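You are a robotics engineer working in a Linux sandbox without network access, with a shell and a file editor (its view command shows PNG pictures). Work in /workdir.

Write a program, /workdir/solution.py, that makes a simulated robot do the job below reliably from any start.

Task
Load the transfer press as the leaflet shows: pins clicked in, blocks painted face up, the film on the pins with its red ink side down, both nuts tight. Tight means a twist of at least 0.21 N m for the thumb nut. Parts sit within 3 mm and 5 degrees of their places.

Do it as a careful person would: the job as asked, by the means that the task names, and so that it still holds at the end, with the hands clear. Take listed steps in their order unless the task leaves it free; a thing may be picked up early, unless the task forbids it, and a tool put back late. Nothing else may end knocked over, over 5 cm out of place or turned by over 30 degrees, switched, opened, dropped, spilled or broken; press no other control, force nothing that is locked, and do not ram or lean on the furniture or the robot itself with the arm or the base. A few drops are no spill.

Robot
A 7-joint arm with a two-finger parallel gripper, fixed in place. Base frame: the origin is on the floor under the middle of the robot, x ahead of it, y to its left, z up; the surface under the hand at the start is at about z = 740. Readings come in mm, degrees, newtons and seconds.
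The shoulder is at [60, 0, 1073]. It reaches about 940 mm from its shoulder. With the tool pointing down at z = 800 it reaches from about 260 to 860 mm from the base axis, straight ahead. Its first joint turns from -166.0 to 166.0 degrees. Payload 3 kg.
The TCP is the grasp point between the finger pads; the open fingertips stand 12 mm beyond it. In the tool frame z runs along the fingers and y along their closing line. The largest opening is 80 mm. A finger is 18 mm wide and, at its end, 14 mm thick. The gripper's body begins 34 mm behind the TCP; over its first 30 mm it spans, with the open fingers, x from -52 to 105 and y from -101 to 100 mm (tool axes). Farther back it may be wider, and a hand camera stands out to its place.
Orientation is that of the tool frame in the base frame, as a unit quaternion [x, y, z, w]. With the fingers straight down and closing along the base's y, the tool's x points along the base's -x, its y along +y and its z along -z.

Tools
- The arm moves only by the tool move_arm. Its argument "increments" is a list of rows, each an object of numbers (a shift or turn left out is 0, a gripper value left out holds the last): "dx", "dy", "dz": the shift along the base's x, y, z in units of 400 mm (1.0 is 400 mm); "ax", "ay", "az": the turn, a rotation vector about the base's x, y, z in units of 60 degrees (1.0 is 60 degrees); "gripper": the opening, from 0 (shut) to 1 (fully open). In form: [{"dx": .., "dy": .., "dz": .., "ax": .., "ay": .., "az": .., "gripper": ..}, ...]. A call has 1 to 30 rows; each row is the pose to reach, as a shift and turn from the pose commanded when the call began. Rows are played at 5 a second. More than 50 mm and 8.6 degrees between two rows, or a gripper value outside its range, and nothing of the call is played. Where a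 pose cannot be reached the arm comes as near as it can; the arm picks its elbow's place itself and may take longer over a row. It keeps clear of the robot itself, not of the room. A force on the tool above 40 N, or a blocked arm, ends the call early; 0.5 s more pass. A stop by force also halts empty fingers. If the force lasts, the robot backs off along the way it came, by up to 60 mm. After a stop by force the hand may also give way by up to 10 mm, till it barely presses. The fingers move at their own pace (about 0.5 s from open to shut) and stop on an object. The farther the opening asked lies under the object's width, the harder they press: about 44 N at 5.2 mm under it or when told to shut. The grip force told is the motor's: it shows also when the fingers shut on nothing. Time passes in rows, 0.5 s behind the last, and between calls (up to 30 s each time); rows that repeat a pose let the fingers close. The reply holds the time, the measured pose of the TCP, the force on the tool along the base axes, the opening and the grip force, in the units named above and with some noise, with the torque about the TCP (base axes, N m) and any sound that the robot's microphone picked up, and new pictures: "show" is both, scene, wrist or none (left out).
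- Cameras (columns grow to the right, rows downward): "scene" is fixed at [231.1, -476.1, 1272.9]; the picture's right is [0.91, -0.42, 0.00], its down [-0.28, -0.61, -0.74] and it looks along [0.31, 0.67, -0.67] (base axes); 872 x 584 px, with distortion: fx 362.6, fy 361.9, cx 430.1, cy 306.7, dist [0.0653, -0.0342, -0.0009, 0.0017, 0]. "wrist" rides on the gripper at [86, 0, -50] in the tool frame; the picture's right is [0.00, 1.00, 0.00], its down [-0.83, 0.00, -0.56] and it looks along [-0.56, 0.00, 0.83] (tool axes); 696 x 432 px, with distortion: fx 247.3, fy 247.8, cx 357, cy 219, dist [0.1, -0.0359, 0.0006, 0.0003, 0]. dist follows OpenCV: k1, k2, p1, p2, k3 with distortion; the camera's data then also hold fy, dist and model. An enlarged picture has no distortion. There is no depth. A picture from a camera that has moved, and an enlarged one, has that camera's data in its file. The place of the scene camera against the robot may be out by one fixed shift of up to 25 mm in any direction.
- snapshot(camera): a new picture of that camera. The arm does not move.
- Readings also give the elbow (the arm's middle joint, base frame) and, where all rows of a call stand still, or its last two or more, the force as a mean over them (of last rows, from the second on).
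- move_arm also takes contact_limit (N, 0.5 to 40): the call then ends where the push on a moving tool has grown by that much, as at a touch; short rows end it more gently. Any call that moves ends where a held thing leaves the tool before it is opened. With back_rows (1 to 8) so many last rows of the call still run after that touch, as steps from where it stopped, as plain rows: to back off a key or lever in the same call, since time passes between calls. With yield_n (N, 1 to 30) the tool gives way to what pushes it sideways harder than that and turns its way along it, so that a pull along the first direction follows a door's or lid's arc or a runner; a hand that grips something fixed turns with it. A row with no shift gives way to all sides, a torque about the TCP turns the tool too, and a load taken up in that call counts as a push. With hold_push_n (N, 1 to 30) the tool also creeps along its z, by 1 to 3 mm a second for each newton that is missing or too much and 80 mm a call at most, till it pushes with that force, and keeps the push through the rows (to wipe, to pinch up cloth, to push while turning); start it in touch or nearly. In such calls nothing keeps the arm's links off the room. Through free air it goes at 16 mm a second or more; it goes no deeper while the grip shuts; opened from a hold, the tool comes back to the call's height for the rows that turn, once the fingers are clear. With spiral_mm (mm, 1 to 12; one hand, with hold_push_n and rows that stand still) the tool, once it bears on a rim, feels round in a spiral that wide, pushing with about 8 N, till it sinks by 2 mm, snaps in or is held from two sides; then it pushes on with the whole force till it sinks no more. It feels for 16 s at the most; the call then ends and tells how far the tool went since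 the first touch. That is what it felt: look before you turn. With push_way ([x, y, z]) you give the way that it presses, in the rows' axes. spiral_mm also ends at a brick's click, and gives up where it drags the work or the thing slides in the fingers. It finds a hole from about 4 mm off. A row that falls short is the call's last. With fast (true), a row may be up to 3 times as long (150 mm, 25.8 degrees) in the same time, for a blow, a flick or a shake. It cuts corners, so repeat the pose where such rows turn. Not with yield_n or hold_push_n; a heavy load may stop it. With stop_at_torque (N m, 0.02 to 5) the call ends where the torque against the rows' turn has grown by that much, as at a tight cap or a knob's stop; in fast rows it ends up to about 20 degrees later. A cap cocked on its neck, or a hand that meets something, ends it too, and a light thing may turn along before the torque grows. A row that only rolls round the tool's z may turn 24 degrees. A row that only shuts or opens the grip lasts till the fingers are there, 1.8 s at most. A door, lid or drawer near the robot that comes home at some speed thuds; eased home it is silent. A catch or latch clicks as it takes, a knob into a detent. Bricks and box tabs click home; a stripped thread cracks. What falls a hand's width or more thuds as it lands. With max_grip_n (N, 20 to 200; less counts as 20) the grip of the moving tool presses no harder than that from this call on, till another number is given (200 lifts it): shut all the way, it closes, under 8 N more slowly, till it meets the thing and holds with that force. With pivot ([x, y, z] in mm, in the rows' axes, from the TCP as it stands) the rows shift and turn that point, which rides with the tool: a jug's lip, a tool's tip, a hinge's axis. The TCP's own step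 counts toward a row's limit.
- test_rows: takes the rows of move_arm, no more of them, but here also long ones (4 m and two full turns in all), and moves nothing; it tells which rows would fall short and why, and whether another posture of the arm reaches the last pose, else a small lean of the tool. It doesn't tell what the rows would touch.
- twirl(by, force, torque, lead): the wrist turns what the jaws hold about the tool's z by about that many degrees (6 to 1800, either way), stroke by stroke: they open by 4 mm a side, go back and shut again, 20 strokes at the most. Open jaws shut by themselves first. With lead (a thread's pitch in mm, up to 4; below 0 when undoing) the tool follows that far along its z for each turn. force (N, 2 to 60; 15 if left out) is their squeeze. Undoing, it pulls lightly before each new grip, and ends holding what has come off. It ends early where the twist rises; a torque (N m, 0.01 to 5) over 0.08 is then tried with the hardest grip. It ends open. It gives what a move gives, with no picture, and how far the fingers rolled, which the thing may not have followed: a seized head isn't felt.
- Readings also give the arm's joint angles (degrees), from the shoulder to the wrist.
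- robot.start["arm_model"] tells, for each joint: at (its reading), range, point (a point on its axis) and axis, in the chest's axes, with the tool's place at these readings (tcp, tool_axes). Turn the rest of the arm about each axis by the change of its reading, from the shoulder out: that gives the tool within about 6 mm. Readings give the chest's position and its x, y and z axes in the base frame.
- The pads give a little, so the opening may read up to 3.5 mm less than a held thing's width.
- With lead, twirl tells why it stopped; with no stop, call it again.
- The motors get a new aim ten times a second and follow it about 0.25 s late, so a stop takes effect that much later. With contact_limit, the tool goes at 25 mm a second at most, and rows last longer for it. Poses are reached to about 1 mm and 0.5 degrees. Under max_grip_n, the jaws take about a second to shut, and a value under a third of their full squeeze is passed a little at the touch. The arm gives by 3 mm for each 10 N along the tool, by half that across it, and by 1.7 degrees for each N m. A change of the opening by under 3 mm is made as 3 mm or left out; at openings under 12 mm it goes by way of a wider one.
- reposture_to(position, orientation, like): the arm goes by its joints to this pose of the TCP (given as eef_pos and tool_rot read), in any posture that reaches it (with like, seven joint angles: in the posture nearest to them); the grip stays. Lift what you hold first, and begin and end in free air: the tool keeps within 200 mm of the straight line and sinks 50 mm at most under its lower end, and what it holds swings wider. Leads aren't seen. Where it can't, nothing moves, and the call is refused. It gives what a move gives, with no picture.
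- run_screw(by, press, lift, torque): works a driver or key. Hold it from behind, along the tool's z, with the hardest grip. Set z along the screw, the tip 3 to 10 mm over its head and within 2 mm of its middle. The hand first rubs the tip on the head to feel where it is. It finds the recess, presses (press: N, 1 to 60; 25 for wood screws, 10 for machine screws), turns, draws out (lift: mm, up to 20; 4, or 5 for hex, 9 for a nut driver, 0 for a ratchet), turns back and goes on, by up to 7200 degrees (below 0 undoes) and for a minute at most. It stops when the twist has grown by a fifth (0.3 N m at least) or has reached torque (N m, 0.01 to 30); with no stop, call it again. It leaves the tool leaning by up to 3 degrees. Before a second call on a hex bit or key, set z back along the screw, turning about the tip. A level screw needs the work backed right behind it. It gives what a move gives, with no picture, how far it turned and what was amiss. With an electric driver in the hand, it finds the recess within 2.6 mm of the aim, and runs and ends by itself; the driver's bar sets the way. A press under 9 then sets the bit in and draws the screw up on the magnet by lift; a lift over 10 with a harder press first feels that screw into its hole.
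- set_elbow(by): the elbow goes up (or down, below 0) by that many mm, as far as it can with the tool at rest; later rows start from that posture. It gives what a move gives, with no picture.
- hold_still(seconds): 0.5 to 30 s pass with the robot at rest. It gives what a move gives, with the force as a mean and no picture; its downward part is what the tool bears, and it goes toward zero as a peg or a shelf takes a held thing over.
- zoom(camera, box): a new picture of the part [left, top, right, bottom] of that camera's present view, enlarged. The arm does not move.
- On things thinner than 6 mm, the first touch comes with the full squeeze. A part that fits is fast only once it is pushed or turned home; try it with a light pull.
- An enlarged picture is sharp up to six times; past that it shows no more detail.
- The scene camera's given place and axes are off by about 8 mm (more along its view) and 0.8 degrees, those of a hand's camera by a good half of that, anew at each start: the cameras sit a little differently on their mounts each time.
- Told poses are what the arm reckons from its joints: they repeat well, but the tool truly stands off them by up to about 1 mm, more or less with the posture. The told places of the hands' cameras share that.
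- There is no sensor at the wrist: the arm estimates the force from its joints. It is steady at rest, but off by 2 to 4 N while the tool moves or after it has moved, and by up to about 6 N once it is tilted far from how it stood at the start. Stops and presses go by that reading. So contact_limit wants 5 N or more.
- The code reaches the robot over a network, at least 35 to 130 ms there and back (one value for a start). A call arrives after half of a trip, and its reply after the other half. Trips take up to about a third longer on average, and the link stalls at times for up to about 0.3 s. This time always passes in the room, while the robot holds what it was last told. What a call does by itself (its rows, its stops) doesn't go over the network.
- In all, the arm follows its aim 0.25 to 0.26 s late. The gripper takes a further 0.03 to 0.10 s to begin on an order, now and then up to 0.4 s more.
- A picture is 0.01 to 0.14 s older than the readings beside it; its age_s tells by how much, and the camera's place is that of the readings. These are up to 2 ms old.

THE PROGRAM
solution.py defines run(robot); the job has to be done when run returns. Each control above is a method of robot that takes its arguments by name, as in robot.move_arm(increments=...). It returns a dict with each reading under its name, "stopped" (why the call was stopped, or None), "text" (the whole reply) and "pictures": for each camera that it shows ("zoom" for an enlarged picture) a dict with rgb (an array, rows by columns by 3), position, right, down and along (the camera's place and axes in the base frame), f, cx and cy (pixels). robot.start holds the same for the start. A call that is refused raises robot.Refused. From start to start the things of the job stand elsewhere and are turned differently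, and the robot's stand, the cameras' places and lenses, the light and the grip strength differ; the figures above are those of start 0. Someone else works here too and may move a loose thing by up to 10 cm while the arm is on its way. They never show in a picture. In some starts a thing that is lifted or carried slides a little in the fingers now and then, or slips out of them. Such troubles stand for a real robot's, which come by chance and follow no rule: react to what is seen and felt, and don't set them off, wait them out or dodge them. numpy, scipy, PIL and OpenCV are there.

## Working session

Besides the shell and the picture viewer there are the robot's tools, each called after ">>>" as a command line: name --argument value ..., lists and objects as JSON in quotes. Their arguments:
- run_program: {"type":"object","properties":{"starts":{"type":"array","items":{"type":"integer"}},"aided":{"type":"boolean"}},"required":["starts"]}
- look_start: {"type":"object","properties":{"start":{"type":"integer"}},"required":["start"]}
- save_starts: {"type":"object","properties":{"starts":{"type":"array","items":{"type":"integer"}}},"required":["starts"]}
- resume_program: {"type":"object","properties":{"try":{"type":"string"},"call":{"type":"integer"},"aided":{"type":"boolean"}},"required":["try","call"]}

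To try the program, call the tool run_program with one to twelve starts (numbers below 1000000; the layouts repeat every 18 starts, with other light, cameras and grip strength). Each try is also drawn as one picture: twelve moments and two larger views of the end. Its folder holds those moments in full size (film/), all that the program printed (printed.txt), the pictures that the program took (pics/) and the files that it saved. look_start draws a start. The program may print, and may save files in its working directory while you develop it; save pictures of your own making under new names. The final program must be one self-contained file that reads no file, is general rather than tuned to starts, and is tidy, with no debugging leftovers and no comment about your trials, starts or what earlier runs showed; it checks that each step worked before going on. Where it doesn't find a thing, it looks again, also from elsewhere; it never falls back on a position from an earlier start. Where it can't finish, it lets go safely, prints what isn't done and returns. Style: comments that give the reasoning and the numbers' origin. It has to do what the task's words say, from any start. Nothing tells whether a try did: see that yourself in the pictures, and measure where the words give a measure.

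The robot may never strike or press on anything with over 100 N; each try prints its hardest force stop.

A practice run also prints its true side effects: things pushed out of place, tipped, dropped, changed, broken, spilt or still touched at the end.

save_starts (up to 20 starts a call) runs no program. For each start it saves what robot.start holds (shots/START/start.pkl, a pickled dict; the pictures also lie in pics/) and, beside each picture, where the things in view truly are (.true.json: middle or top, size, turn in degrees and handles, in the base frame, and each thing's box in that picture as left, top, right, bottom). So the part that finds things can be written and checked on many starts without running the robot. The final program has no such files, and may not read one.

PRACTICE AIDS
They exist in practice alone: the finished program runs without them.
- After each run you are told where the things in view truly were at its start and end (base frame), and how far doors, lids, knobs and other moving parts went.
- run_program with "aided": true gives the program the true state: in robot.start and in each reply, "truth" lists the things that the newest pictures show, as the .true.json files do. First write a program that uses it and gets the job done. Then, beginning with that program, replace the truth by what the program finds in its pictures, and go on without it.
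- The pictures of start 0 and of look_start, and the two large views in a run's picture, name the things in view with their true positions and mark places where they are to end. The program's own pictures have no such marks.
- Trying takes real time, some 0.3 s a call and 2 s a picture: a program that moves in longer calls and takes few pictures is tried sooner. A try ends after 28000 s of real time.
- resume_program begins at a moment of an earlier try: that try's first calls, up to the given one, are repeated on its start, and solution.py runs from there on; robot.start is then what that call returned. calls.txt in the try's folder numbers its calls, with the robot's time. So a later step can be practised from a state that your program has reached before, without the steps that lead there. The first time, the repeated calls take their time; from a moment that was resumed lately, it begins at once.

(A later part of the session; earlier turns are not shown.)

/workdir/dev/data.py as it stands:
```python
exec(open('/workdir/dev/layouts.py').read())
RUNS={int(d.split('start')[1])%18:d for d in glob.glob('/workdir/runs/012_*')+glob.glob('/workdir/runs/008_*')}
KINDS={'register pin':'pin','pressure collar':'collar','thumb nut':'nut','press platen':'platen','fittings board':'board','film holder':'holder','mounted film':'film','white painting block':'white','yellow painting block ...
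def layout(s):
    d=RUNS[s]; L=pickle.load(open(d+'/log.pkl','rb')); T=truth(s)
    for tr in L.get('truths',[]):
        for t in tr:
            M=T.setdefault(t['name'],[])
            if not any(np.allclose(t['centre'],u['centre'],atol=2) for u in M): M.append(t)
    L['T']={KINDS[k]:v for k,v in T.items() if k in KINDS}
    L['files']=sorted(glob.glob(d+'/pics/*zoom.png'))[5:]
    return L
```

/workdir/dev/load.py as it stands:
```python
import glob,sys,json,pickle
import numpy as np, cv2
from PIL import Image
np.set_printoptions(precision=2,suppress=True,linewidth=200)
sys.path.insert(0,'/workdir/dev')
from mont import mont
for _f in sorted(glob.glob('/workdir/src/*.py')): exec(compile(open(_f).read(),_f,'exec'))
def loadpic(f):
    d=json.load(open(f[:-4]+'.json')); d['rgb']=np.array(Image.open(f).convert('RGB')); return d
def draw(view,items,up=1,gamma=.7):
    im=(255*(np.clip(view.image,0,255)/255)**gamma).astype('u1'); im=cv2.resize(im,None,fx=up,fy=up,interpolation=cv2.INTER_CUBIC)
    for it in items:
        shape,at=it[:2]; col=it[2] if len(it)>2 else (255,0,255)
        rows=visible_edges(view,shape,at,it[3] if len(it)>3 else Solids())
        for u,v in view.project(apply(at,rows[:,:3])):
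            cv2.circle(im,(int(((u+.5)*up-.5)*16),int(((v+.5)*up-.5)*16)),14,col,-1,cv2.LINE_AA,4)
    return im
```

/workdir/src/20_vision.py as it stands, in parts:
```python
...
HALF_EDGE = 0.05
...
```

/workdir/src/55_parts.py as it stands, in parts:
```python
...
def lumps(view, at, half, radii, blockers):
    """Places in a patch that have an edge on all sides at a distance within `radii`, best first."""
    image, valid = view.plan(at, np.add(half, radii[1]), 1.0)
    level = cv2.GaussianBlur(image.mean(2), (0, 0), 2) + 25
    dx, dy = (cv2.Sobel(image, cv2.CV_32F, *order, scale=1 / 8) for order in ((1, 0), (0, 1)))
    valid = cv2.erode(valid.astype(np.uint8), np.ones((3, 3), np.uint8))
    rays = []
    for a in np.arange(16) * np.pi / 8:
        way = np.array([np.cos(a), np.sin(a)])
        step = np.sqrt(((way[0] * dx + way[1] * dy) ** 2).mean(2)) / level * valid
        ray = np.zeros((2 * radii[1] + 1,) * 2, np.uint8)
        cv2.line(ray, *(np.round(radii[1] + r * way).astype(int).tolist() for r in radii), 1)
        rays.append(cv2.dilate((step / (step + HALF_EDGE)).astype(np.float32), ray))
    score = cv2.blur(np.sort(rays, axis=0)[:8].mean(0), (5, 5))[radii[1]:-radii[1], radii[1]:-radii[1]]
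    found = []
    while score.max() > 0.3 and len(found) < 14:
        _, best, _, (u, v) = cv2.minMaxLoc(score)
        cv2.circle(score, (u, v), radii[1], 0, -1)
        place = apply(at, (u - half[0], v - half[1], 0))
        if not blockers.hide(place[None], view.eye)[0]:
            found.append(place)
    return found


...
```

```bash
cd /workdir && python3 - <<'E'
s=open('src/55_parts.py').read()
s=s.replace("rays.append(cv2.dilate((step / (step + HALF_EDGE)).astype(np.float32), ray))","rays.append(cv2.dilate((step / (step + HALF_EDGE)).astype(np.float32), ray, borderValue=0))")
open('src/55_parts.py','w').write(s)
E
(python3 /tmp/d.py 0 2 4 > /tmp/o1 &  python3 /tmp/d.py 10 16 17 > /tmp/o2; wait); cat /tmp/o1 /tmp/o2
```

```text
0 (-265, -115) 0 c6/14 collar 0.54/0.44 tilt 37 ('BAD', (np.float64(70.84498579420664), 'pin', 1, 90), array([-368., -221.,   10.])) 90
0 (-265, -115) 0 c7/14 collar 0.49/0.37 tilt 90 ('BAD', (np.float64(47.26638947541849), 'collar', 1, 0), array([-332., -222.,   11.])) 0
0 (-265, -115) 0 c8/14 collar 0.49/0.48 tilt 90 ('BAD', (np.float64(54.40499827039198), 'collar', 1, 0), array([-340., -222.,   11.])) 0
0 (-265, -115) 60 c5/14 collar 0.49/0.45 tilt 32 ('BAD', (np.float64(46.339789448079586), 'collar', 1, 0), array([-254., -228.,   10.])) 0
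0 (-265, -115) 60 c6/14 collar 0.51/0.45 tilt 90 ('BAD', (np.float64(37.098943871188446), 'nut', 0, 0), array([-200., -215.,   11.])) 0
0 (-265, -115) 60 c7/14 collar 0.57/0.45 tilt 90 ('BAD', (np.float64(29.22687321375524), 'nut', 0, 0), array([-175., -215.,   11.])) 0
0 (-265, -115) 60 c8/14 collar 0.54/0.53 tilt 37 ('BAD', (np.float64(74.39652891138233), 'pin', 0, 90), array([-412.,  -41.,   11.])) 90
0 (-265, -115) 60 c9/14 collar 0.49/0.47 tilt 35 ('BAD', (np.float64(50.0849851309035), 'collar', 1, 0), array([-247., -223.,   10.])) 0
0 (-305, 135) 0 c1/14 collar 0.45/0.42 tilt 90 ('BAD', (np.float64(126.12926006205113), 'pin', 0, 90), array([-375.,   35.,   11.])) 90
0 (-305, 135) 0 c2/14 collar 0.59/0.41 tilt 0 ('BAD', (np.float64(96.78110718802355), 'pin', 0, 90), array([-378.,    4.,    4.])) 90
0 (-305, 135) 0 c4/14 pin 0.50/0.38 tilt 90 ('BAD', (np.float64(108.53364642517009), 'pin', 0, 90), array([-331.,   16.,    6.])) 90
0 (-305, 135) 0 c6/14 pin 0.72/0.35 tilt 90 ('BAD', (np.float64(385.9551690020457), 'pin', 0, 90), array([-219.,  271.,    7.])) 90
0 (-305, 135) 0 c8/14 pin 0.48/0.34 tilt 90 ('BAD', (np.float64(229.05524428883507), 'collar', 0, 0), array([-205.,  104.,    7.])) 0
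0 (-305, 135) 0 c13/14 pin 0.46/0.33 tilt 90 ('BAD', (np.float64(154.7735795484047), 'collar', 0, 0), array([-242.,   25.,   17.])) 0
0 (-305, 135) 60 c0/14 nut 0.70/0.69 tilt 90 ('BAD', (np.float64(149.14321731258173), 'collar', 0, 0), array([-243.,   19.,   15.])) 0
0 (-305, 135) 60 c3/14 collar 0.61/0.49 tilt 90 ('BAD', (np.float64(199.5115216847031), 'pin', 0, 90), array([-410.,  102.,   11.])) 90
0 (-305, 135) 60 c4/14 nut 0.46/0.40 tilt 90 ('BAD', (np.float64(114.188374354281), 'pin', 0, 90), array([-350.,   24.,   15.])) 90
0 (-305, 135) 60 c5/14 collar 0.52/0.45 tilt 90 ('BAD', (np.float64(115.71035185316956), 'pin', 0, 90), array([-326.,   21.,   22.])) 90
0 (-305, 135) 60 c6/14 nut 0.51/0.34 tilt 90 ('BAD', (np.float64(169.59247456986623), 'collar', 0, 0), array([-247.,   39.,   26.])) 0
0 (-305, 135) 60 c7/14 nut 0.68/0.51 tilt 90 ('BAD', (np.float64(144.08140426040444), 'pin', 0, 90), array([-264.,   21.,   15.])) 90
0 (-305, 135) 60 c8/14 nut 0.52/0.35 tilt 90 ('BAD', (np.float64(161.85224384073507), 'collar', 0, 0), array([-227.,   35.,   26.])) 0
0 (-305, 135) 60 c9/14 collar 0.64/0.47 tilt 90 ('BAD', (np.float64(385.2151559329794), 'pin', 0, 90), array([-198.,  261.,   12.])) 90
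0 (-305, 135) 60 c10/14 nut 0.52/0.40 tilt 90 ('BAD', (np.float64(145.4882393245137), 'pin', 0, 90), array([-286.,   36.,   26.])) 90
0 (-305, 135) 60 c11/14 collar 0.75/0.74 tilt 90 ('BAD', (np.float64(128.71273090979673), 'pin', 0, 90), array([-293.,   16.,   44.])) 90
0 (-305, 135) 60 c12/14 nut 0.48/0.30 tilt 90 ('BAD', (np.float64(150.10638188798922), 'pin', 0, 90), array([-327.,   57.,   15.])) 90
0 (-10, -135) 0 c1/14 nut 0.56/0.40 tilt 35 ('BAD', (np.float64(13.06051151938247), 'nut', 0, 0), array([-165., -182.,   11.])) 0
0 (-10, -135) 0 c4/14 collar 0.46/0.40 tilt 34 ('BAD', (np.float64(49.15164507189473), 'nut', 0, 0), array([-148., -225.,   10.])) 0
0 (-10, -135) 0 c9/14 collar 0.48/0.24 tilt 90 ('BAD', (np.float64(124.2919183570237), 'nut', 1, 0), array([  -0., -225.,   11.])) 0
0 (-10, -135) 0 c11/14 nut 0.49/0.47 tilt 90 ('BAD', (np.float64(32.105173485939616), 'nut', 1, 0), array([ -19., -131.,   15.])) 0
0 (-10, -135) 60 c1/14 collar 0.67/0.51 tilt 90 ('BAD', (np.float64(124.65925516312986), 'nut', 1, 0), array([  -4., -227.,   11.])) 0
0 (-10, -135) 60 c2/14 nut 0.93/0.56 tilt 0 ('BAD', (np.float64(2.697318150609501), 'nut', 0, 0), array([-177., -188.,    7.])) 0
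0 (-10, -135) 60 c3/14 collar 0.57/0.52 tilt 90 ('BAD', (np.float64(120.70037628212681), 'nut', 1, 0), array([ -26., -227.,   11.])) 0
0 (-10, -135) 60 c4/14 collar 0.61/0.41 tilt 90 ('BAD', (np.float64(127.57181533875256), 'nut', 1, 0), array([   5., -227.,   11.])) 0
0 (-10, -135) 60 c5/14 nut 0.52/0.42 tilt 90 ('BAD', (np.float64(146.7535697963297), 'nut', 1, 0), array([  53., -222.,   15.])) 0
0 (-10, -135) 60 c6/14 nut 0.51/0.46 tilt 29 ('BAD', (np.float64(4.848389560138022), 'nut', 1, 0), array([ -34., -108.,   11.])) 0
0 (-10, -135) 60 c7/14 collar 0.63/0.41 tilt 36 ('BAD', (np.float64(28.10393042902701), 'nut', 0, 0), array([-172., -158.,   11.])) 0
0 (-10, -135) 60 c8/14 nut 0.53/0.47 tilt 90 ('BAD', (np.float64(117.92946233071538), 'nut', 1, 0), array([ -58., -222.,   15.])) 0
0 (-10, -135) 60 c9/14 nut 0.49/0.38 tilt 90 ('BAD', (np.float64(87.39512180195753), 'nut', 1, 0), array([  21., -171.,   15.])) 0
0 (-10, -135) 60 c10/14 nut 0.38/0.34 tilt 37 ('BAD', (np.float64(11.996347265249796), 'nut', 1, 0), array([ -26., -106.,   11.])) 0
0 (230, -120) 0 c1/14 collar 0.49/0.39 tilt 35 ('BAD', (np.float64(358.27905277094663), 'nut', 1, 0), array([319., -71.,  11.])) 0
0 (230, -120) 0 c12/14 pin 0.64/0.50 tilt 90 ('BAD', (np.float64(145.16030272668993), 'nut', 1, 0), array([ 98., -55.,   7.])) 0
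0 (230, -120) 60 c0/14 pin 0.52/0.43 tilt 90 ('BAD', (np.float64(248.59958742922154), 'nut', 1, 0), array([ 181., -225.,    7.])) 0
0 (230, -120) 60 c1/14 pin 0.53/0.42 tilt 90 ('BAD', (np.float64(248.59567600482836), 'nut', 1, 0), array([ 181., -225.,    7.])) 0
0 (230, -120) 60 c2/14 collar 0.55/0.46 tilt 35 ('BAD', (np.float64(352.11327762848134), 'nut', 1, 0), array([313., -70.,  11.])) 0
0 (230, -120) 60 c3/14 nut 0.47/0.46 tilt 90 ('BAD', (np.float64(229.92961498766914), 'nut', 1, 0), array([ 152., -236.,   15.])) 0
0 (230, -120) 60 c5/14 collar 0.53/0.47 tilt 39 ('BAD', (np.float64(197.23512071267712), 'nut', 1, 0), array([ 155., -149.,   11.])) 0
0 (230, -120) 60 c6/14 collar 0.51/0.47 tilt 35 ('BAD', (np.float64(190.96613582610786), 'nut', 1, 0), array([ 152., -126.,   11.])) 0
0 (230, -120) 60 c7/14 collar 0.45/0.32 tilt 35 ('BAD', (np.float64(278.4009119328296), 'nut', 1, 0), array([230., -28.,  11.])) 0
0 (230, -120) 60 c8/14 collar 0.54/0.51 tilt 90 ('BAD', (np.float64(270.5209132766418), 'nut', 1, 0), array([ 204., -229.,   12.])) 0
0 (230, -120) 60 c9/14 nut 0.56/0.53 tilt 90 ('BAD', (np.float64(353.2253105027539), 'nut', 1, 0), array([312., -53.,  15.])) 0
0 (230, -120) 60 c10/14 nut 0.56/0.40 tilt 90 ('BAD', (np.float64(356.91377252807877), 'nut', 1, 0), array([311., -45.,  58.])) 0
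0 seen 6 [[0.87, 0.81], [0.91, 0.92], [0.9, 0.91], [0.75, 0.79], [0.71, 0.78], [0.88, 0.94]] time 71
2 (-270, -115) 0 c2/14 pin 0.69/0.40 tilt 90 ('BAD', (np.float64(4.1711677805593705), 'pin', 0, 90), array([-138.,  -95.,    8.])) 90
2 (-270, -115) 0 c3/14 collar 0.65/0.54 tilt 90 ('BAD', (np.float64(77.48563264725428), 'nut', 0, 0), array([-328., -224.,   13.])) 0
2 (-270, -115) 0 c4/14 pin 0.59/0.42 tilt 90 OK 90
2 (-270, -115) 0 c5/14 nut 0.47/0.44 tilt 0 ('BAD', (np.float64(11.883206640868945), 'nut', 0, 0), array([-380., -168.,    9.])) 0
2 (-270, -115) 0 c6/14 nut 0.45/0.42 tilt 90 ('BAD', (np.float64(15.591928138741473), 'pin', 1, 90), array([-149., -178.,   16.])) 90
2 (-270, -115) 0 c7/14 collar 0.49/0.45 tilt 34 ('BAD', (np.float64(58.684973023710135), 'nut', 0, 0), array([-356., -224.,   12.])) 0
2 (-270, -115) 0 c8/14 collar 0.52/0.33 tilt 37 ('BAD', (np.float64(92.31475172648172), 'collar', 1, 0), array([-256., -224.,   12.])) 0
2 (-270, -115) 70 c2/14 collar 0.71/0.71 tilt 36 ('BAD', (np.float64(6.438599801029811), 'nut', 0, 0), array([-392., -172.,   12.])) 0
2 (-270, -115) 70 c6/14 pin 0.58/0.48 tilt 90 OK 90
2 (-270, -115) 70 c7/14 collar 0.59/0.57 tilt 37 ('BAD', (np.float64(151.31141135429763), 'nut', 0, 0), array([-410.,  -26.,   12.])) 0
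2 (-270, -115) 70 c8/14 collar 0.42/0.41 tilt 90 ('BAD', (np.float64(9.855688050887657), 'pin', 1, 90), array([-143., -167.,   13.])) 90
2 (-270, -115) 70 c10/14 collar 0.52/0.30 tilt 90 ('BAD', (np.float64(27.00841240342476), 'nut', 0, 0), array([-382., -201.,   13.])) 0
2 (-270, -115) 70 c13/14 collar 0.50/0.47 tilt 90 ('BAD', (np.float64(82.4843579898401), 'pin', 0, 90), array([-159.,  -18.,   22.])) 90
2 (-285, 125) 0 c1/14 collar 0.50/0.47 tilt 33 ('BAD', (np.float64(79.54775465771685), 'nut', 1, 0), array([-351.,   40.,   21.])) 0
2 (-285, 125) 0 c2/14 collar 0.65/0.59 tilt 90 ('BAD', (np.float64(139.4828345637157), 'nut', 1, 0), array([-413.,  166.,   13.])) 0
2 (-285, 125) 0 c8/14 collar 0.52/0.36 tilt 90 ('BAD', (np.float64(134.42310836821846), 'pin', 0, 90), array([-168.,   34.,   22.])) 90
2 (-285, 125) 0 c10/14 pin 0.46/0.38 tilt 90 ('BAD', (np.float64(91.75057178277439), 'nut', 1, 0), array([-251.,   13.,   17.])) 0
2 (-285, 125) 0 c13/14 collar 0.48/0.44 tilt 90 ('BAD', (np.float64(94.02341301766452), 'nut', 1, 0), array([-350.,   20.,   22.])) 0
2 (-285, 125) 70 c1/14 nut 0.52/0.47 tilt 90 ('BAD', (np.float64(73.4075517613282), 'nut', 1, 0), array([-338.,   38.,   26.])) 0
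2 (-285, 125) 70 c2/14 collar 0.62/0.50 tilt 90 ('BAD', (np.float64(123.95275630927752), 'nut', 1, 0), array([-410.,  135.,   13.])) 0
2 (-285, 125) 70 c3/14 collar 0.53/0.46 tilt 34 ('BAD', (np.float64(72.97281067139646), 'nut', 1, 0), array([-326.,   29.,   12.])) 0
2 (-285, 125) 70 c4/14 nut 0.56/0.37 tilt 35 ('BAD', (np.float64(6.539161675210553), 'nut', 1, 0), array([-289.,   96.,   13.])) 0
2 (-285, 125) 70 c12/14 nut 0.53/0.43 tilt 33 ('BAD', (np.float64(6.270462959441743), 'nut', 1, 0), array([-289.,   92.,   12.])) 0
2 (-20, -135) 0 c6/14 collar 0.50/0.37 tilt 33 ('BAD', (np.float64(59.5913471569667), 'pin', 1, 90), array([-156., -230.,   12.])) 90
2 (-20, -135) 70 c1/14 collar 0.51/0.50 tilt 32 ('BAD', (np.float64(50.894609736631786), 'collar', 0, 90), array([ -19., -231.,   11.])) 90
2 (-20, -135) 70 c4/14 nut 0.66/0.64 tilt 90 ('BAD', (np.float64(47.138926088420725), 'pin', 1, 90), array([-175., -158.,   31.])) 90
2 (-20, -135) 70 c5/14 collar 0.56/0.52 tilt 39 ('BAD', (np.float64(44.5206928810019), 'collar', 0, 90), array([ -16., -225.,   12.])) 90
2 (-20, -135) 70 c6/14 pin 0.50/0.46 tilt 90 ('BAD', (np.float64(61.95714474706893), 'collar', 0, 90), array([ -39., -234.,    8.])) 90
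2 (-20, -135) 70 c8/14 collar 0.47/0.41 tilt 37 ('BAD', (np.float64(48.827227161510606), 'pin', 0, 90), array([-180., -109.,   12.])) 90
2 (-20, -135) 70 c9/14 collar 0.47/0.44 tilt 36 ('BAD', (np.float64(40.8733663234399), 'pin', 0, 90), array([-168., -106.,   27.])) 90
2 (-20, -135) 70 c10/14 nut 0.56/0.53 tilt 90 ('BAD', (np.float64(32.13582961132997), 'collar', 0, 90), array([  16., -159.,   16.])) 90
2 (-20, -135) 70 c11/14 nut 0.53/0.45 tilt 90 ('BAD', (np.float64(61.94101378512515), 'collar', 0, 90), array([ -62., -157.,   16.])) 90
2 (-20, -135) 70 c12/14 pin 0.61/0.54 tilt 90 ('BAD', (np.float64(4.858644517525419), 'pin', 0, 90), array([-129.,  -95.,    8.])) 90
2 (-20, -135) 70 c13/14 collar 0.47/0.32 tilt 33 ('BAD', (np.float64(73.68834864507093), 'pin', 0, 90), array([ -61., -105.,   11.])) 90
2 seen 6 [[0.84, 0.86], [0.91, 0.9], [0.59, 0.77, 0.77, 0.71, 0.71], [0.58, 0.72, 0.7], [0.95, 0.89], [0.63, 0.66]] time 57
4 (-265, -115) 0 c3/14 nut 0.83/0.34 tilt 0 ('BAD', (np.float64(3.022736456021449), 'nut', 0, 0), array([-367.,  -59.,    9.])) 0
4 (-265, -115) 0 c4/14 pin 0.52/0.36 tilt 90 ('BAD', (np.float64(3.486955638062945), 'pin', 0, 90), array([-373., -138.,    8.])) 90
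4 (-265, -115) 0 c13/14 collar 0.46/0.39 tilt 36 ('BAD', (np.float64(110.88653553925795), 'pin', 0, 90), array([-305., -227.,   12.])) 90
4 (-265, -115) 60 c0/14 collar 0.94/0.37 tilt 23 ('BAD', (np.float64(4.944419738939199), 'collar', 0, 0), array([-221.,  -89.,   25.])) 0
4 (-265, -115) 60 c2/14 nut 0.74/0.46 tilt 0 ('BAD', (np.float64(3.3077664168448138), 'nut', 0, 0), array([-366.,  -59.,    9.])) 0
4 (-265, -115) 60 c4/14 pin 0.54/0.39 tilt 90 ('BAD', (np.float64(3.541531298188178), 'pin', 0, 90), array([-373., -138.,    8.])) 90
4 (-265, -115) 60 c5/14 pin 0.55/0.45 tilt 90 ('BAD', (np.float64(3.6032465509002374), 'pin', 0, 90), array([-373., -138.,    8.])) 90
4 (-265, -115) 60 c6/14 nut 0.47/0.44 tilt 37 ('BAD', (np.float64(51.26043094220161), 'nut', 0, 0), array([-414.,  -38.,   13.])) 0
4 (-265, -115) 60 c7/14 collar 0.67/0.58 tilt 35 ('BAD', (np.float64(18.92561846803085), 'nut', 0, 0), array([-351.,  -54.,   12.])) 0
4 (-265, -115) 60 c11/14 nut 0.73/0.43 tilt 0 ('BAD', (np.float64(3.2800894436991435), 'nut', 0, 0), array([-366.,  -59.,    9.])) 0
4 (-305, 135) 0 c0/14 nut 0.49/0.44 tilt 90 ('BAD', (np.float64(11.59400690515758), 'pin', 1, 90), array([-292.,  151.,   16.])) 90
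4 (-305, 135) 0 c1/14 collar 0.50/0.44 tilt 35 ('BAD', (np.float64(91.91369827599097), 'collar', 0, 0), array([-226.,    3.,   20.])) 0
4 (-305, 135) 0 c3/14 collar 0.54/0.52 tilt 35 ('BAD', (np.float64(68.42809139923708), 'nut', 0, 0), array([-345.,    2.,   21.])) 0
4 (-305, 135) 0 c5/14 collar 0.49/0.45 tilt 30 ('BAD', (np.float64(103.70829907889224), 'nut', 0, 0), array([-367.,   43.,   11.])) 0
4 (-305, 135) 0 c11/14 pin 0.46/0.42 tilt 90 ('BAD', (np.float64(136.5570500664754), 'pin', 1, 90), array([-221.,  265.,    8.])) 90
4 (-305, 135) 60 c0/14 pin 0.67/0.58 tilt 90 ('BAD', (np.float64(75.42646396606551), 'nut', 0, 0), array([-363.,    8.,   39.])) 0
4 (-305, 135) 60 c1/14 nut 0.68/0.66 tilt 90 ('BAD', (np.float64(107.85862655210099), 'collar', 0, 0), array([-275.,    5.,   16.])) 0
4 (-305, 135) 60 c2/14 collar 0.49/0.40 tilt 90 ('BAD', (np.float64(81.93368461518476), 'nut', 0, 0), array([-361.,   20.,   22.])) 0
4 (-305, 135) 60 c3/14 nut 0.34/0.34 tilt 90 ('BAD', (np.float64(12.270171364998872), 'pin', 1, 90), array([-295.,  148.,   16.])) 90
4 (-305, 135) 60 c4/14 collar 0.46/0.34 tilt 33 ('BAD', (np.float64(92.42356235348167), 'nut', 0, 0), array([-387.,   30.,   12.])) 0
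4 (-305, 135) 60 c5/14 nut 0.54/0.52 tilt 90 ('BAD', (np.float64(100.99566811453091), 'nut', 0, 0), array([-306.,    8.,   47.])) 0
4 (-305, 135) 60 c7/14 nut 0.47/0.43 tilt 90 ('BAD', (np.float64(108.65383884681862), 'collar', 0, 0), array([-257.,   14.,   25.])) 0
4 (-305, 135) 60 c8/14 collar 0.48/0.48 tilt 90 ('BAD', (np.float64(112.66215916615033), 'nut', 0, 0), array([-290.,   19.,   21.])) 0
4 (-305, 135) 60 c9/14 collar 0.57/0.44 tilt 90 ('BAD', (np.float64(132.6616893721057), 'pin', 1, 90), array([-413.,  104.,   13.])) 90
4 (-305, 135) 60 c11/14 nut 0.54/0.43 tilt 90 ('BAD', (np.float64(94.04777494192872), 'pin', 1, 90), array([-305.,   55.,   25.])) 90
4 (-305, 135) 60 c12/14 nut 0.53/0.42 tilt 90 ('BAD', (np.float64(95.43884259200452), 'pin', 1, 90), array([-312.,   55.,   25.])) 90
4 (-305, 135) 60 c13/14 nut 0.45/0.45 tilt 90 ('BAD', (np.float64(118.032871400094), 'pin', 1, 90), array([-227.,   45.,   16.])) 90
< truncated lines 115-157 >
..., (np.float64(83.62743371306622), 'collar', 1, 0), array([-348.,   36.,   26.])) 0
10 (-305, 135) 60 c4/14 nut 0.63/0.51 tilt 90 ('BAD', (np.float64(111.2778547321006), 'collar', 1, 0), array([-250.,   15.,   48.])) 0
10 (-305, 135) 60 c5/14 collar 0.57/0.50 tilt 90 ('BAD', (np.float64(80.53068752109522), 'collar', 0, 0), array([-348.,    5.,   44.])) 0
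10 (-305, 135) 60 c6/14 nut 0.55/0.38 tilt 90 ('BAD', (np.float64(83.62394095271613), 'collar', 1, 0), array([-348.,   36.,   26.])) 0
10 (-305, 135) 60 c8/14 nut 0.67/0.44 tilt 90 ('BAD', (np.float64(87.53092573014433), 'collar', 0, 0), array([-312.,   11.,   26.])) 0
10 (-305, 135) 60 c9/14 nut 0.50/0.40 tilt 90 ('BAD', (np.float64(93.38336483170713), 'collar', 1, 0), array([-224.,   58.,   25.])) 0
10 (-305, 135) 60 c11/14 collar 0.49/0.48 tilt 90 ('BAD', (np.float64(90.23339108373767), 'collar', 1, 0), array([-282.,   17.,   22.])) 0
10 (-305, 135) 60 c12/14 nut 0.53/0.43 tilt 90 ('BAD', (np.float64(59.03950042113489), 'collar', 1, 0), array([-279.,   53.,   26.])) 0
10 (-305, 135) 60 c13/14 nut 0.55/0.39 tilt 90 ('BAD', (np.float64(55.157760838325295), 'collar', 1, 0), array([-313.,   50.,   18.])) 0
10 (-10, -135) 0 c1/14 pin 0.63/0.48 tilt 90 ('BAD', (np.float64(3.313548010331126), 'pin', 1, 90), array([ -92., -199.,    9.])) 90
10 (-10, -135) 0 c2/14 nut 0.56/0.52 tilt 90 ('BAD', (np.float64(11.730575741909883), 'pin', 0, 90), array([  21., -196.,   17.])) 90
10 (-10, -135) 0 c5/14 collar 0.48/0.47 tilt 90 ('BAD', (np.float64(9.521668309995169), 'pin', 1, 90), array([ -90., -193.,   14.])) 90
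10 (-10, -135) 0 c8/14 nut 0.56/0.42 tilt 90 ('BAD', (np.float64(11.737593816116215), 'pin', 0, 90), array([  21., -196.,   17.])) 90
10 (-10, -135) 60 c1/14 pin 0.73/0.46 tilt 90 ('BAD', (np.float64(3.8170746654673446), 'pin', 1, 90), array([ -92., -199.,    9.])) 90
10 (-10, -135) 60 c3/14 pin 0.60/0.50 tilt 90 ('BAD', (np.float64(2.7537721974091407), 'pin', 0, 90), array([  27., -194.,    8.])) 90
10 (-10, -135) 60 c4/14 pin 0.47/0.46 tilt 90 ('BAD', (np.float64(8.785121199900471), 'pin', 1, 90), array([ -86., -197.,    9.])) 90
10 (-10, -135) 60 c6/14 collar 0.50/0.39 tilt 36 ('BAD', (np.float64(66.03548766775603), 'pin', 1, 90), array([ -78., -134.,   13.])) 90
10 (-10, -135) 60 c7/14 collar 0.46/0.36 tilt 34 ('BAD', (np.float64(87.97167777362247), 'pin', 1, 90), array([ -73., -115.,   28.])) 90
10 (-10, -135) 60 c8/14 pin 0.60/0.42 tilt 90 ('BAD', (np.float64(2.748800738628504), 'pin', 0, 90), array([  27., -194.,    8.])) 90
10 (-10, -135) 60 c11/14 collar 0.47/0.39 tilt 36 ('BAD', (np.float64(97.07917438199821), 'nut', 0, 35), array([-157., -121.,   29.])) 35
10 (-10, -135) 60 c12/14 collar 0.64/0.50 tilt 36 ('BAD', (np.float64(65.06283727727322), 'nut', 0, 35), array([-171., -159.,   13.])) 35
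10 (230, -120) 0 c1/14 collar 0.55/0.40 tilt 37 ('BAD', (np.float64(252.90530183083098), 'nut', 1, 0), array([301., -58.,  52.])) 0
10 (230, -120) 0 c4/14 nut 0.55/0.45 tilt 31 ('BAD', (np.float64(10.0157609944507), 'nut', 1, 0), array([  67., -119.,   13.])) 0
10 (230, -120) 0 c6/14 collar 0.54/0.39 tilt 36 ('BAD', (np.float64(252.92349442221135), 'nut', 1, 0), array([301., -58.,  51.])) 0
10 (230, -120) 0 c8/14 nut 0.47/0.42 tilt 90 ('BAD', (np.float64(116.53194708043121), 'nut', 1, 0), array([ 173., -125.,   32.])) 0
10 (230, -120) 60 c2/14 collar 0.50/0.49 tilt 33 ('BAD', (np.float64(261.01967589586354), 'nut', 1, 0), array([311., -65.,  51.])) 0
10 (230, -120) 60 c3/14 nut 0.52/0.44 tilt 90 ('BAD', (np.float64(255.06127430516094), 'nut', 1, 0), array([ 310., -154.,   31.])) 0
10 (230, -120) 60 c4/14 nut 0.73/0.51 tilt 39 ('BAD', (np.float64(8.533215997733379), 'nut', 1, 0), array([  63., -120.,   13.])) 0
10 (230, -120) 60 c7/14 nut 0.49/0.45 tilt 90 ('BAD', (np.float64(262.23481304060624), 'nut', 1, 0), array([311., -60.,  56.])) 0
10 (230, -120) 60 c8/14 collar 0.52/0.31 tilt 34 ('BAD', (np.float64(78.96013600622165), 'nut', 1, 0), array([ 133., -145.,   12.])) 0
10 (230, -120) 60 c10/14 collar 0.62/0.51 tilt 90 ('BAD', (np.float64(93.41939809994946), 'nut', 1, 0), array([128., -54.,  13.])) 0
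10 seen 2 [[0.93], [0.84, 0.85]] time 45
16 (-265, -115) 0 c4/14 pin 0.63/0.31 tilt 90 ('BAD', (np.float64(3.5176619518074097), 'pin', 1, 90), array([-121., -145.,    6.])) 90
16 (-265, -115) 0 c6/14 nut 0.43/0.39 tilt 36 ('BAD', (np.float64(11.182964183399767), 'nut', 0, 0), array([-363.,  -72.,   11.])) 0
16 (-265, -115) 0 c8/14 pin 0.47/0.33 tilt 90 ('BAD', (np.float64(70.75412452936366), 'nut', 0, 0), array([-410.,  -19.,    6.])) 0
16 (-265, -115) 0 c9/14 pin 0.41/0.37 tilt 90 ('BAD', (np.float64(9.51981351761742), 'pin', 0, 90), array([-309., -195.,    6.])) 90
16 (-265, -115) 0 c10/14 collar 0.53/0.42 tilt 34 ('BAD', (np.float64(8.355222908079947), 'collar', 1, 0), array([-249., -194.,   10.])) 0
16 (-265, -115) 0 c11/14 collar 0.50/0.35 tilt 90 ('BAD', (np.float64(64.36081632346895), 'pin', 0, 90), array([-376., -224.,   11.])) 90
16 (-265, -115) 60 c1/14 collar 0.94/0.50 tilt 28 ('BAD', (np.float64(5.470643215923532), 'collar', 0, 0), array([-286., -123.,   26.])) 0
16 (-265, -115) 60 c7/14 nut 0.58/0.58 tilt 24 ('BAD', (np.float64(4.6827280569950425), 'nut', 0, 0), array([-368.,  -78.,   10.])) 0
16 (-265, -115) 60 c8/14 nut 0.53/0.52 tilt 37 ('BAD', (np.float64(62.4753357339935), 'nut', 0, 0), array([-416.,  -34.,   11.])) 0
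16 (-265, -115) 60 c11/14 nut 0.52/0.39 tilt 90 ('BAD', (np.float64(66.38292172863542), 'collar', 1, 0), array([-195., -229.,   15.])) 0
16 (-265, -115) 60 c13/14 nut 0.57/0.48 tilt 90 ('BAD', (np.float64(32.11098379780367), 'nut', 1, 35), array([-163., -106.,   15.])) 35
16 (-305, 135) 0 c0/14 collar 0.46/0.40 tilt 35 ('BAD', (np.float64(119.37764267427033), 'nut', 0, 0), array([-353.,   39.,   21.])) 0
16 (-305, 135) 0 c9/14 pin 0.47/0.37 tilt 90 ('BAD', (np.float64(142.86935370107608), 'collar', 0, 0), array([-249.,   15.,   17.])) 0
16 (-305, 135) 0 c10/14 nut 0.47/0.41 tilt 90 ('BAD', (np.float64(259.34648342754866), 'nut', 0, 0), array([-416.,  177.,   15.])) 0
16 (-305, 135) 0 c11/14 pin 0.48/0.38 tilt 90 ('BAD', (np.float64(147.43765402144197), 'collar', 0, 0), array([-234.,   15.,   17.])) 0
16 (-305, 135) 60 c0/4 collar 0.83/0.49 tilt 90 ('BAD', (np.float64(226.9604602064434), 'collar', 0, 0), array([-205.,   89.,   17.])) 0
16 (-305, 135) 60 c1/4 collar 0.62/0.40 tilt 34 ('BAD', (np.float64(148.34079607489966), 'nut', 0, 0), array([-300.,   51.,   10.])) 0
16 (-305, 135) 60 c2/4 pin 0.48/0.14 tilt 90 ('BAD', (np.float64(374.22169438443166), 'nut', 0, 0), array([-203.,  255.,    6.])) 0
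16 (-305, 135) 60 c3/4 pin 0.59/0.52 tilt 90 ('BAD', (np.float64(139.06118983139538), 'nut', 0, 0), array([-410.,   55.,    6.])) 0
16 (-10, -135) 0 c2/14 collar 0.51/0.37 tilt 90 ('BAD', (np.float64(180.68810576350387), 'pin', 1, 90), array([  44., -225.,   11.])) 90
16 (-10, -135) 0 c3/14 collar 0.47/0.35 tilt 90 ('BAD', (np.float64(80.35997045532531), 'pin', 1, 90), array([-103., -225.,   11.])) 90
16 (-10, -135) 0 c5/14 collar 0.52/0.36 tilt 90 ('BAD', (np.float64(79.12204162163812), 'pin', 1, 90), array([-113., -225.,   11.])) 90
16 (-10, -135) 0 c6/14 collar 0.39/0.35 tilt 32 ('BAD', (np.float64(13.699063570600186), 'nut', 1, 35), array([-144., -136.,   10.])) 35
16 (-10, -135) 0 c8/14 pin 0.44/0.32 tilt 90 ('BAD', (np.float64(7.30510692560197), 'pin', 1, 90), array([-112., -142.,    6.])) 90
16 (-10, -135) 0 c12/14 collar 0.50/0.31 tilt 36 ('BAD', (np.float64(86.98381147889151), 'pin', 1, 90), array([-154., -225.,   10.])) 90
16 (-10, -135) 60 c0/14 nut 0.92/0.49 tilt 40 OK 35
16 (-10, -135) 60 c1/14 pin 0.61/0.46 tilt 90 ('BAD', (np.float64(3.6728747648793925), 'pin', 1, 90), array([-115., -148.,    6.])) 90
16 (-10, -135) 60 c2/14 collar 0.62/0.47 tilt 32 ('BAD', (np.float64(131.07293505168175), 'pin', 1, 90), array([ -15., -226.,   10.])) 90
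16 (-10, -135) 60 c4/14 collar 0.51/0.48 tilt 37 ('BAD', (np.float64(8.257410946934957), 'nut', 1, 35), array([-151., -142.,   11.])) 35
16 (-10, -135) 60 c5/14 collar 0.62/0.37 tilt 36 ('BAD', (np.float64(26.398637682784308), 'nut', 1, 35), array([-172., -160.,   10.])) 35
16 (-10, -135) 60 c6/14 nut 0.45/0.44 tilt 29 ('BAD', (np.float64(8.407397449247616), 'nut', 1, 35), array([-150., -136.,   11.])) 35
16 (-10, -135) 60 c7/14 collar 0.63/0.41 tilt 31 ('BAD', (np.float64(131.05505605886893), 'pin', 1, 90), array([ -15., -226.,   10.])) 90
16 (-10, -135) 60 c8/14 nut 0.47/0.46 tilt 33 ('BAD', (np.float64(6.9925071894232556), 'pin', 1, 90), array([-112., -145.,   11.])) 90
16 (-10, -135) 60 c9/14 collar 0.55/0.40 tilt 36 ('BAD', (np.float64(32.7604951986918), 'nut', 1, 35), array([-172., -108.,   10.])) 35
16 (-10, -135) 60 c11/14 nut 0.57/0.46 tilt 90 ('BAD', (np.float64(202.7128988633839), 'pin', 1, 90), array([  66., -230.,   15.])) 90
16 (230, -120) 0 c3/12 collar 0.58/0.36 tilt 37 ('BAD', (np.float64(221.65173151199912), 'pin', 1, 90), array([  89., -225.,   11.])) 90
16 (230, -120) 0 c4/12 collar 0.49/0.39 tilt 38 ('BAD', (np.float64(262.45037612966416), 'pin', 1, 90), array([ 132., -225.,   11.])) 90
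16 (230, -120) 0 c10/12 nut 0.53/0.45 tilt 90 ('BAD', (np.float64(372.8000679927876), 'pin', 1, 90), array([249., -80.,  15.])) 90
16 (230, -120) 0 c11/12 nut 0.59/0.39 tilt 90 ('BAD', (np.float64(377.72464888620186), 'pin', 1, 90), array([244., -40.,  34.])) 90
16 (230, -120) 60 c1/14 collar 0.53/0.34 tilt 90 ('BAD', (np.float64(347.4000926289395), 'pin', 1, 90), array([ 220., -226.,   12.])) 90
16 (230, -120) 60 c5/14 collar 0.49/0.29 tilt 90 ('BAD', (np.float64(373.8438589805411), 'pin', 1, 90), array([ 247., -226.,   12.])) 90
16 (230, -120) 60 c10/14 collar 0.58/0.53 tilt 36 ('BAD', (np.float64(261.6028101077295), 'pin', 1, 90), array([125., -49.,  11.])) 90
16 seen 6 [[0.85, 0.9], [0.9, 0.9, 0.92, 0.92, 0.92, 0.92], [0.93], [0.72, 0.78, 0.77], [0.89, 0.81], [0.71]] time 63
17 (-270, -115) 0 c3/14 pin 0.49/0.42 tilt 90 OK 90
17 (-270, -115) 0 c5/14 collar 0.49/0.48 tilt 35 ('BAD', (np.float64(138.86730207574743), 'nut', 0, 0), array([-279., -225.,   11.])) 0
17 (-270, -115) 0 c6/14 collar 0.53/0.48 tilt 32 ('BAD', (np.float64(117.12582636114871), 'collar', 1, 0), array([-227., -225.,   11.])) 0
17 (-270, -115) 0 c7/14 collar 0.46/0.39 tilt 34 ('BAD', (np.float64(153.9371750415615), 'nut', 1, 90), array([-352., -224.,   11.])) 90
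17 (-270, -115) 0 c11/14 collar 0.49/0.31 tilt 90 ('BAD', (np.float64(87.85569920296993), 'collar', 1, 0), array([-182., -225.,   12.])) 0
17 (-270, -115) 70 c3/14 collar 0.51/0.43 tilt 90 ('BAD', (np.float64(8.233296990374713), 'pin', 1, 90), array([-152., -105.,   12.])) 90
17 (-270, -115) 70 c5/14 collar 0.56/0.55 tilt 37 ('BAD', (np.float64(76.86403371676067), 'nut', 1, 90), array([-410.,  -25.,   11.])) 90
17 (-270, -115) 70 c7/14 nut 0.50/0.48 tilt 90 ('BAD', (np.float64(22.646134223137928), 'nut', 0, 0), array([-184., -109.,   16.])) 0
17 (-270, -115) 70 c8/14 collar 0.45/0.44 tilt 90 ('BAD', (np.float64(132.56008933538132), 'nut', 0, 0), array([-264., -226.,   12.])) 0
17 (-270, -115) 70 c12/14 collar 0.62/0.47 tilt 90 ('BAD', (np.float64(31.09615073256766), 'pin', 1, 90), array([-172., -125.,   12.])) 90
17 (-270, -115) 70 c13/14 collar 0.66/0.46 tilt 90 ('BAD', (np.float64(35.1265713437977), 'collar', 1, 0), array([-173., -153.,   12.])) 0
17 (-285, 125) 70 c0/14 nut 0.55/0.54 tilt 90 ('BAD', (np.float64(123.63417929316405), 'nut', 0, 0), array([-194.,   13.,   47.])) 0
17 (-285, 125) 70 c1/14 nut 0.58/0.53 tilt 90 ('BAD', (np.float64(85.45485278532038), 'pin', 0, 90), array([-347.,   51.,   25.])) 90
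17 (-285, 125) 70 c2/14 pin 0.65/0.50 tilt 90 ('BAD', (np.float64(98.40696939968024), 'pin', 0, 90), array([-247.,   11.,    7.])) 90
17 (-285, 125) 70 c3/14 pin 0.65/0.56 tilt 90 ('BAD', (np.float64(111.39074828532593), 'pin', 0, 90), array([-219.,   12.,    7.])) 90
17 (-285, 125) 70 c4/14 pin 0.70/0.46 tilt 90 ('BAD', (np.float64(95.25002087255558), 'pin', 0, 90), array([-258.,   11.,    7.])) 90
17 (-285, 125) 70 c5/14 collar 0.61/0.53 tilt 90 ('BAD', (np.float64(85.15103066894159), 'nut', 1, 90), array([-377.,   10.,   12.])) 90
17 (-285, 125) 70 c6/14 pin 0.77/0.53 tilt 90 ('BAD', (np.float64(93.33180176076522), 'pin', 0, 90), array([-297.,   11.,    7.])) 90
17 (-285, 125) 70 c7/14 pin 0.74/0.53 tilt 90 ('BAD', (np.float64(89.4409328175061), 'nut', 1, 90), array([-311.,   11.,    7.])) 90
17 (-285, 125) 70 c8/14 collar 0.47/0.42 tilt 90 ('BAD', (np.float64(9.006732014613224), 'pin', 0, 90), array([-278.,  108.,   12.])) 90
17 (-285, 125) 70 c9/14 collar 0.62/0.46 tilt 90 ('BAD', (np.float64(132.75022346936032), 'pin', 0, 90), array([-411.,  137.,   12.])) 90
17 (-285, 125) 70 c11/14 nut 0.46/0.40 tilt 90 ('BAD', (np.float64(90.58067809422066), 'nut', 1, 90), array([-336.,   14.,   47.])) 90
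17 (-285, 125) 70 c12/14 nut 0.58/0.49 tilt 90 ('BAD', (np.float64(85.34242361652404), 'pin', 0, 90), array([-347.,   51.,   25.])) 90
17 (-285, 125) 70 c13/14 collar 0.47/0.38 tilt 90 ('BAD', (np.float64(128.68044466320538), 'pin', 0, 90), array([-170.,   40.,   12.])) 90
17 (-20, -135) 0 c2/14 pin 0.43/0.39 tilt 90 ('BAD', (np.float64(3.185112148322941), 'pin', 1, 90), array([-152., -102.,    7.])) 90
17 (-20, -135) 0 c3/14 collar 0.46/0.41 tilt 90 ('BAD', (np.float64(52.297009995976644), 'nut', 0, 0), array([-189.,  -60.,   12.])) 0
17 (-20, -135) 0 c8/14 nut 0.50/0.35 tilt 90 ('BAD', (np.float64(89.99456853564404), 'collar', 1, 0), array([-107., -231.,   16.])) 0
17 (-20, -135) 0 c12/14 pin 0.42/0.32 tilt 90 ('BAD', (np.float64(8.216242410614534), 'pin', 1, 90), array([-147.,  -96.,    7.])) 90
17 (-20, -135) 70 c0/14 collar 0.94/0.53 tilt 36 ('BAD', (np.float64(7.7321727108255764), 'collar', 1, 0), array([-136., -149.,   11.])) 0
17 (-20, -135) 70 c1/14 collar 0.94/0.38 tilt 26 ('BAD', (np.float64(5.8225674363534115), 'collar', 0, 0), array([ -27., -120.,   10.])) 0
17 (-20, -135) 70 c3/14 pin 0.66/0.59 tilt 90 ('BAD', (np.float64(4.50727706997588), 'pin', 1, 90), array([-151., -103.,    7.])) 90
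17 (-20, -135) 70 c4/14 collar 0.61/0.55 tilt 35 ('BAD', (np.float64(42.71803404682247), 'collar', 1, 0), array([-179., -162.,   11.])) 0
17 (-20, -135) 70 c8/14 pin 0.47/0.40 tilt 90 ('BAD', (np.float64(20.16672123466429), 'pin', 1, 90), array([-174., -104.,    7.])) 90
17 (-20, -135) 70 c9/14 collar 0.59/0.55 tilt 35 ('BAD', (np.float64(10.926701631440178), 'pin', 1, 90), array([-145.,  -96.,   11.])) 90
17 (-20, -135) 70 c11/14 collar 0.65/0.43 tilt 35 ('BAD', (np.float64(38.39006421316423), 'pin', 1, 90), array([-175.,  -67.,   11.])) 90
17 (-20, -135) 70 c12/14 nut 0.48/0.45 tilt 90 ('BAD', (np.float64(29.925595651463865), 'collar', 0, 0), array([ -55., -125.,   16.])) 0
17 (-20, -135) 70 c13/14 nut 0.56/0.42 tilt 90 ('BAD', (np.float64(39.1372528710664), 'collar', 0, 0), array([ -43., -141.,   33.])) 0
17 seen 5 [[0.85, 0.89], [0.92, 0.93, 0.92], [0.68, 0.68, 0.74], [0.49], [0.93]] time 46
```

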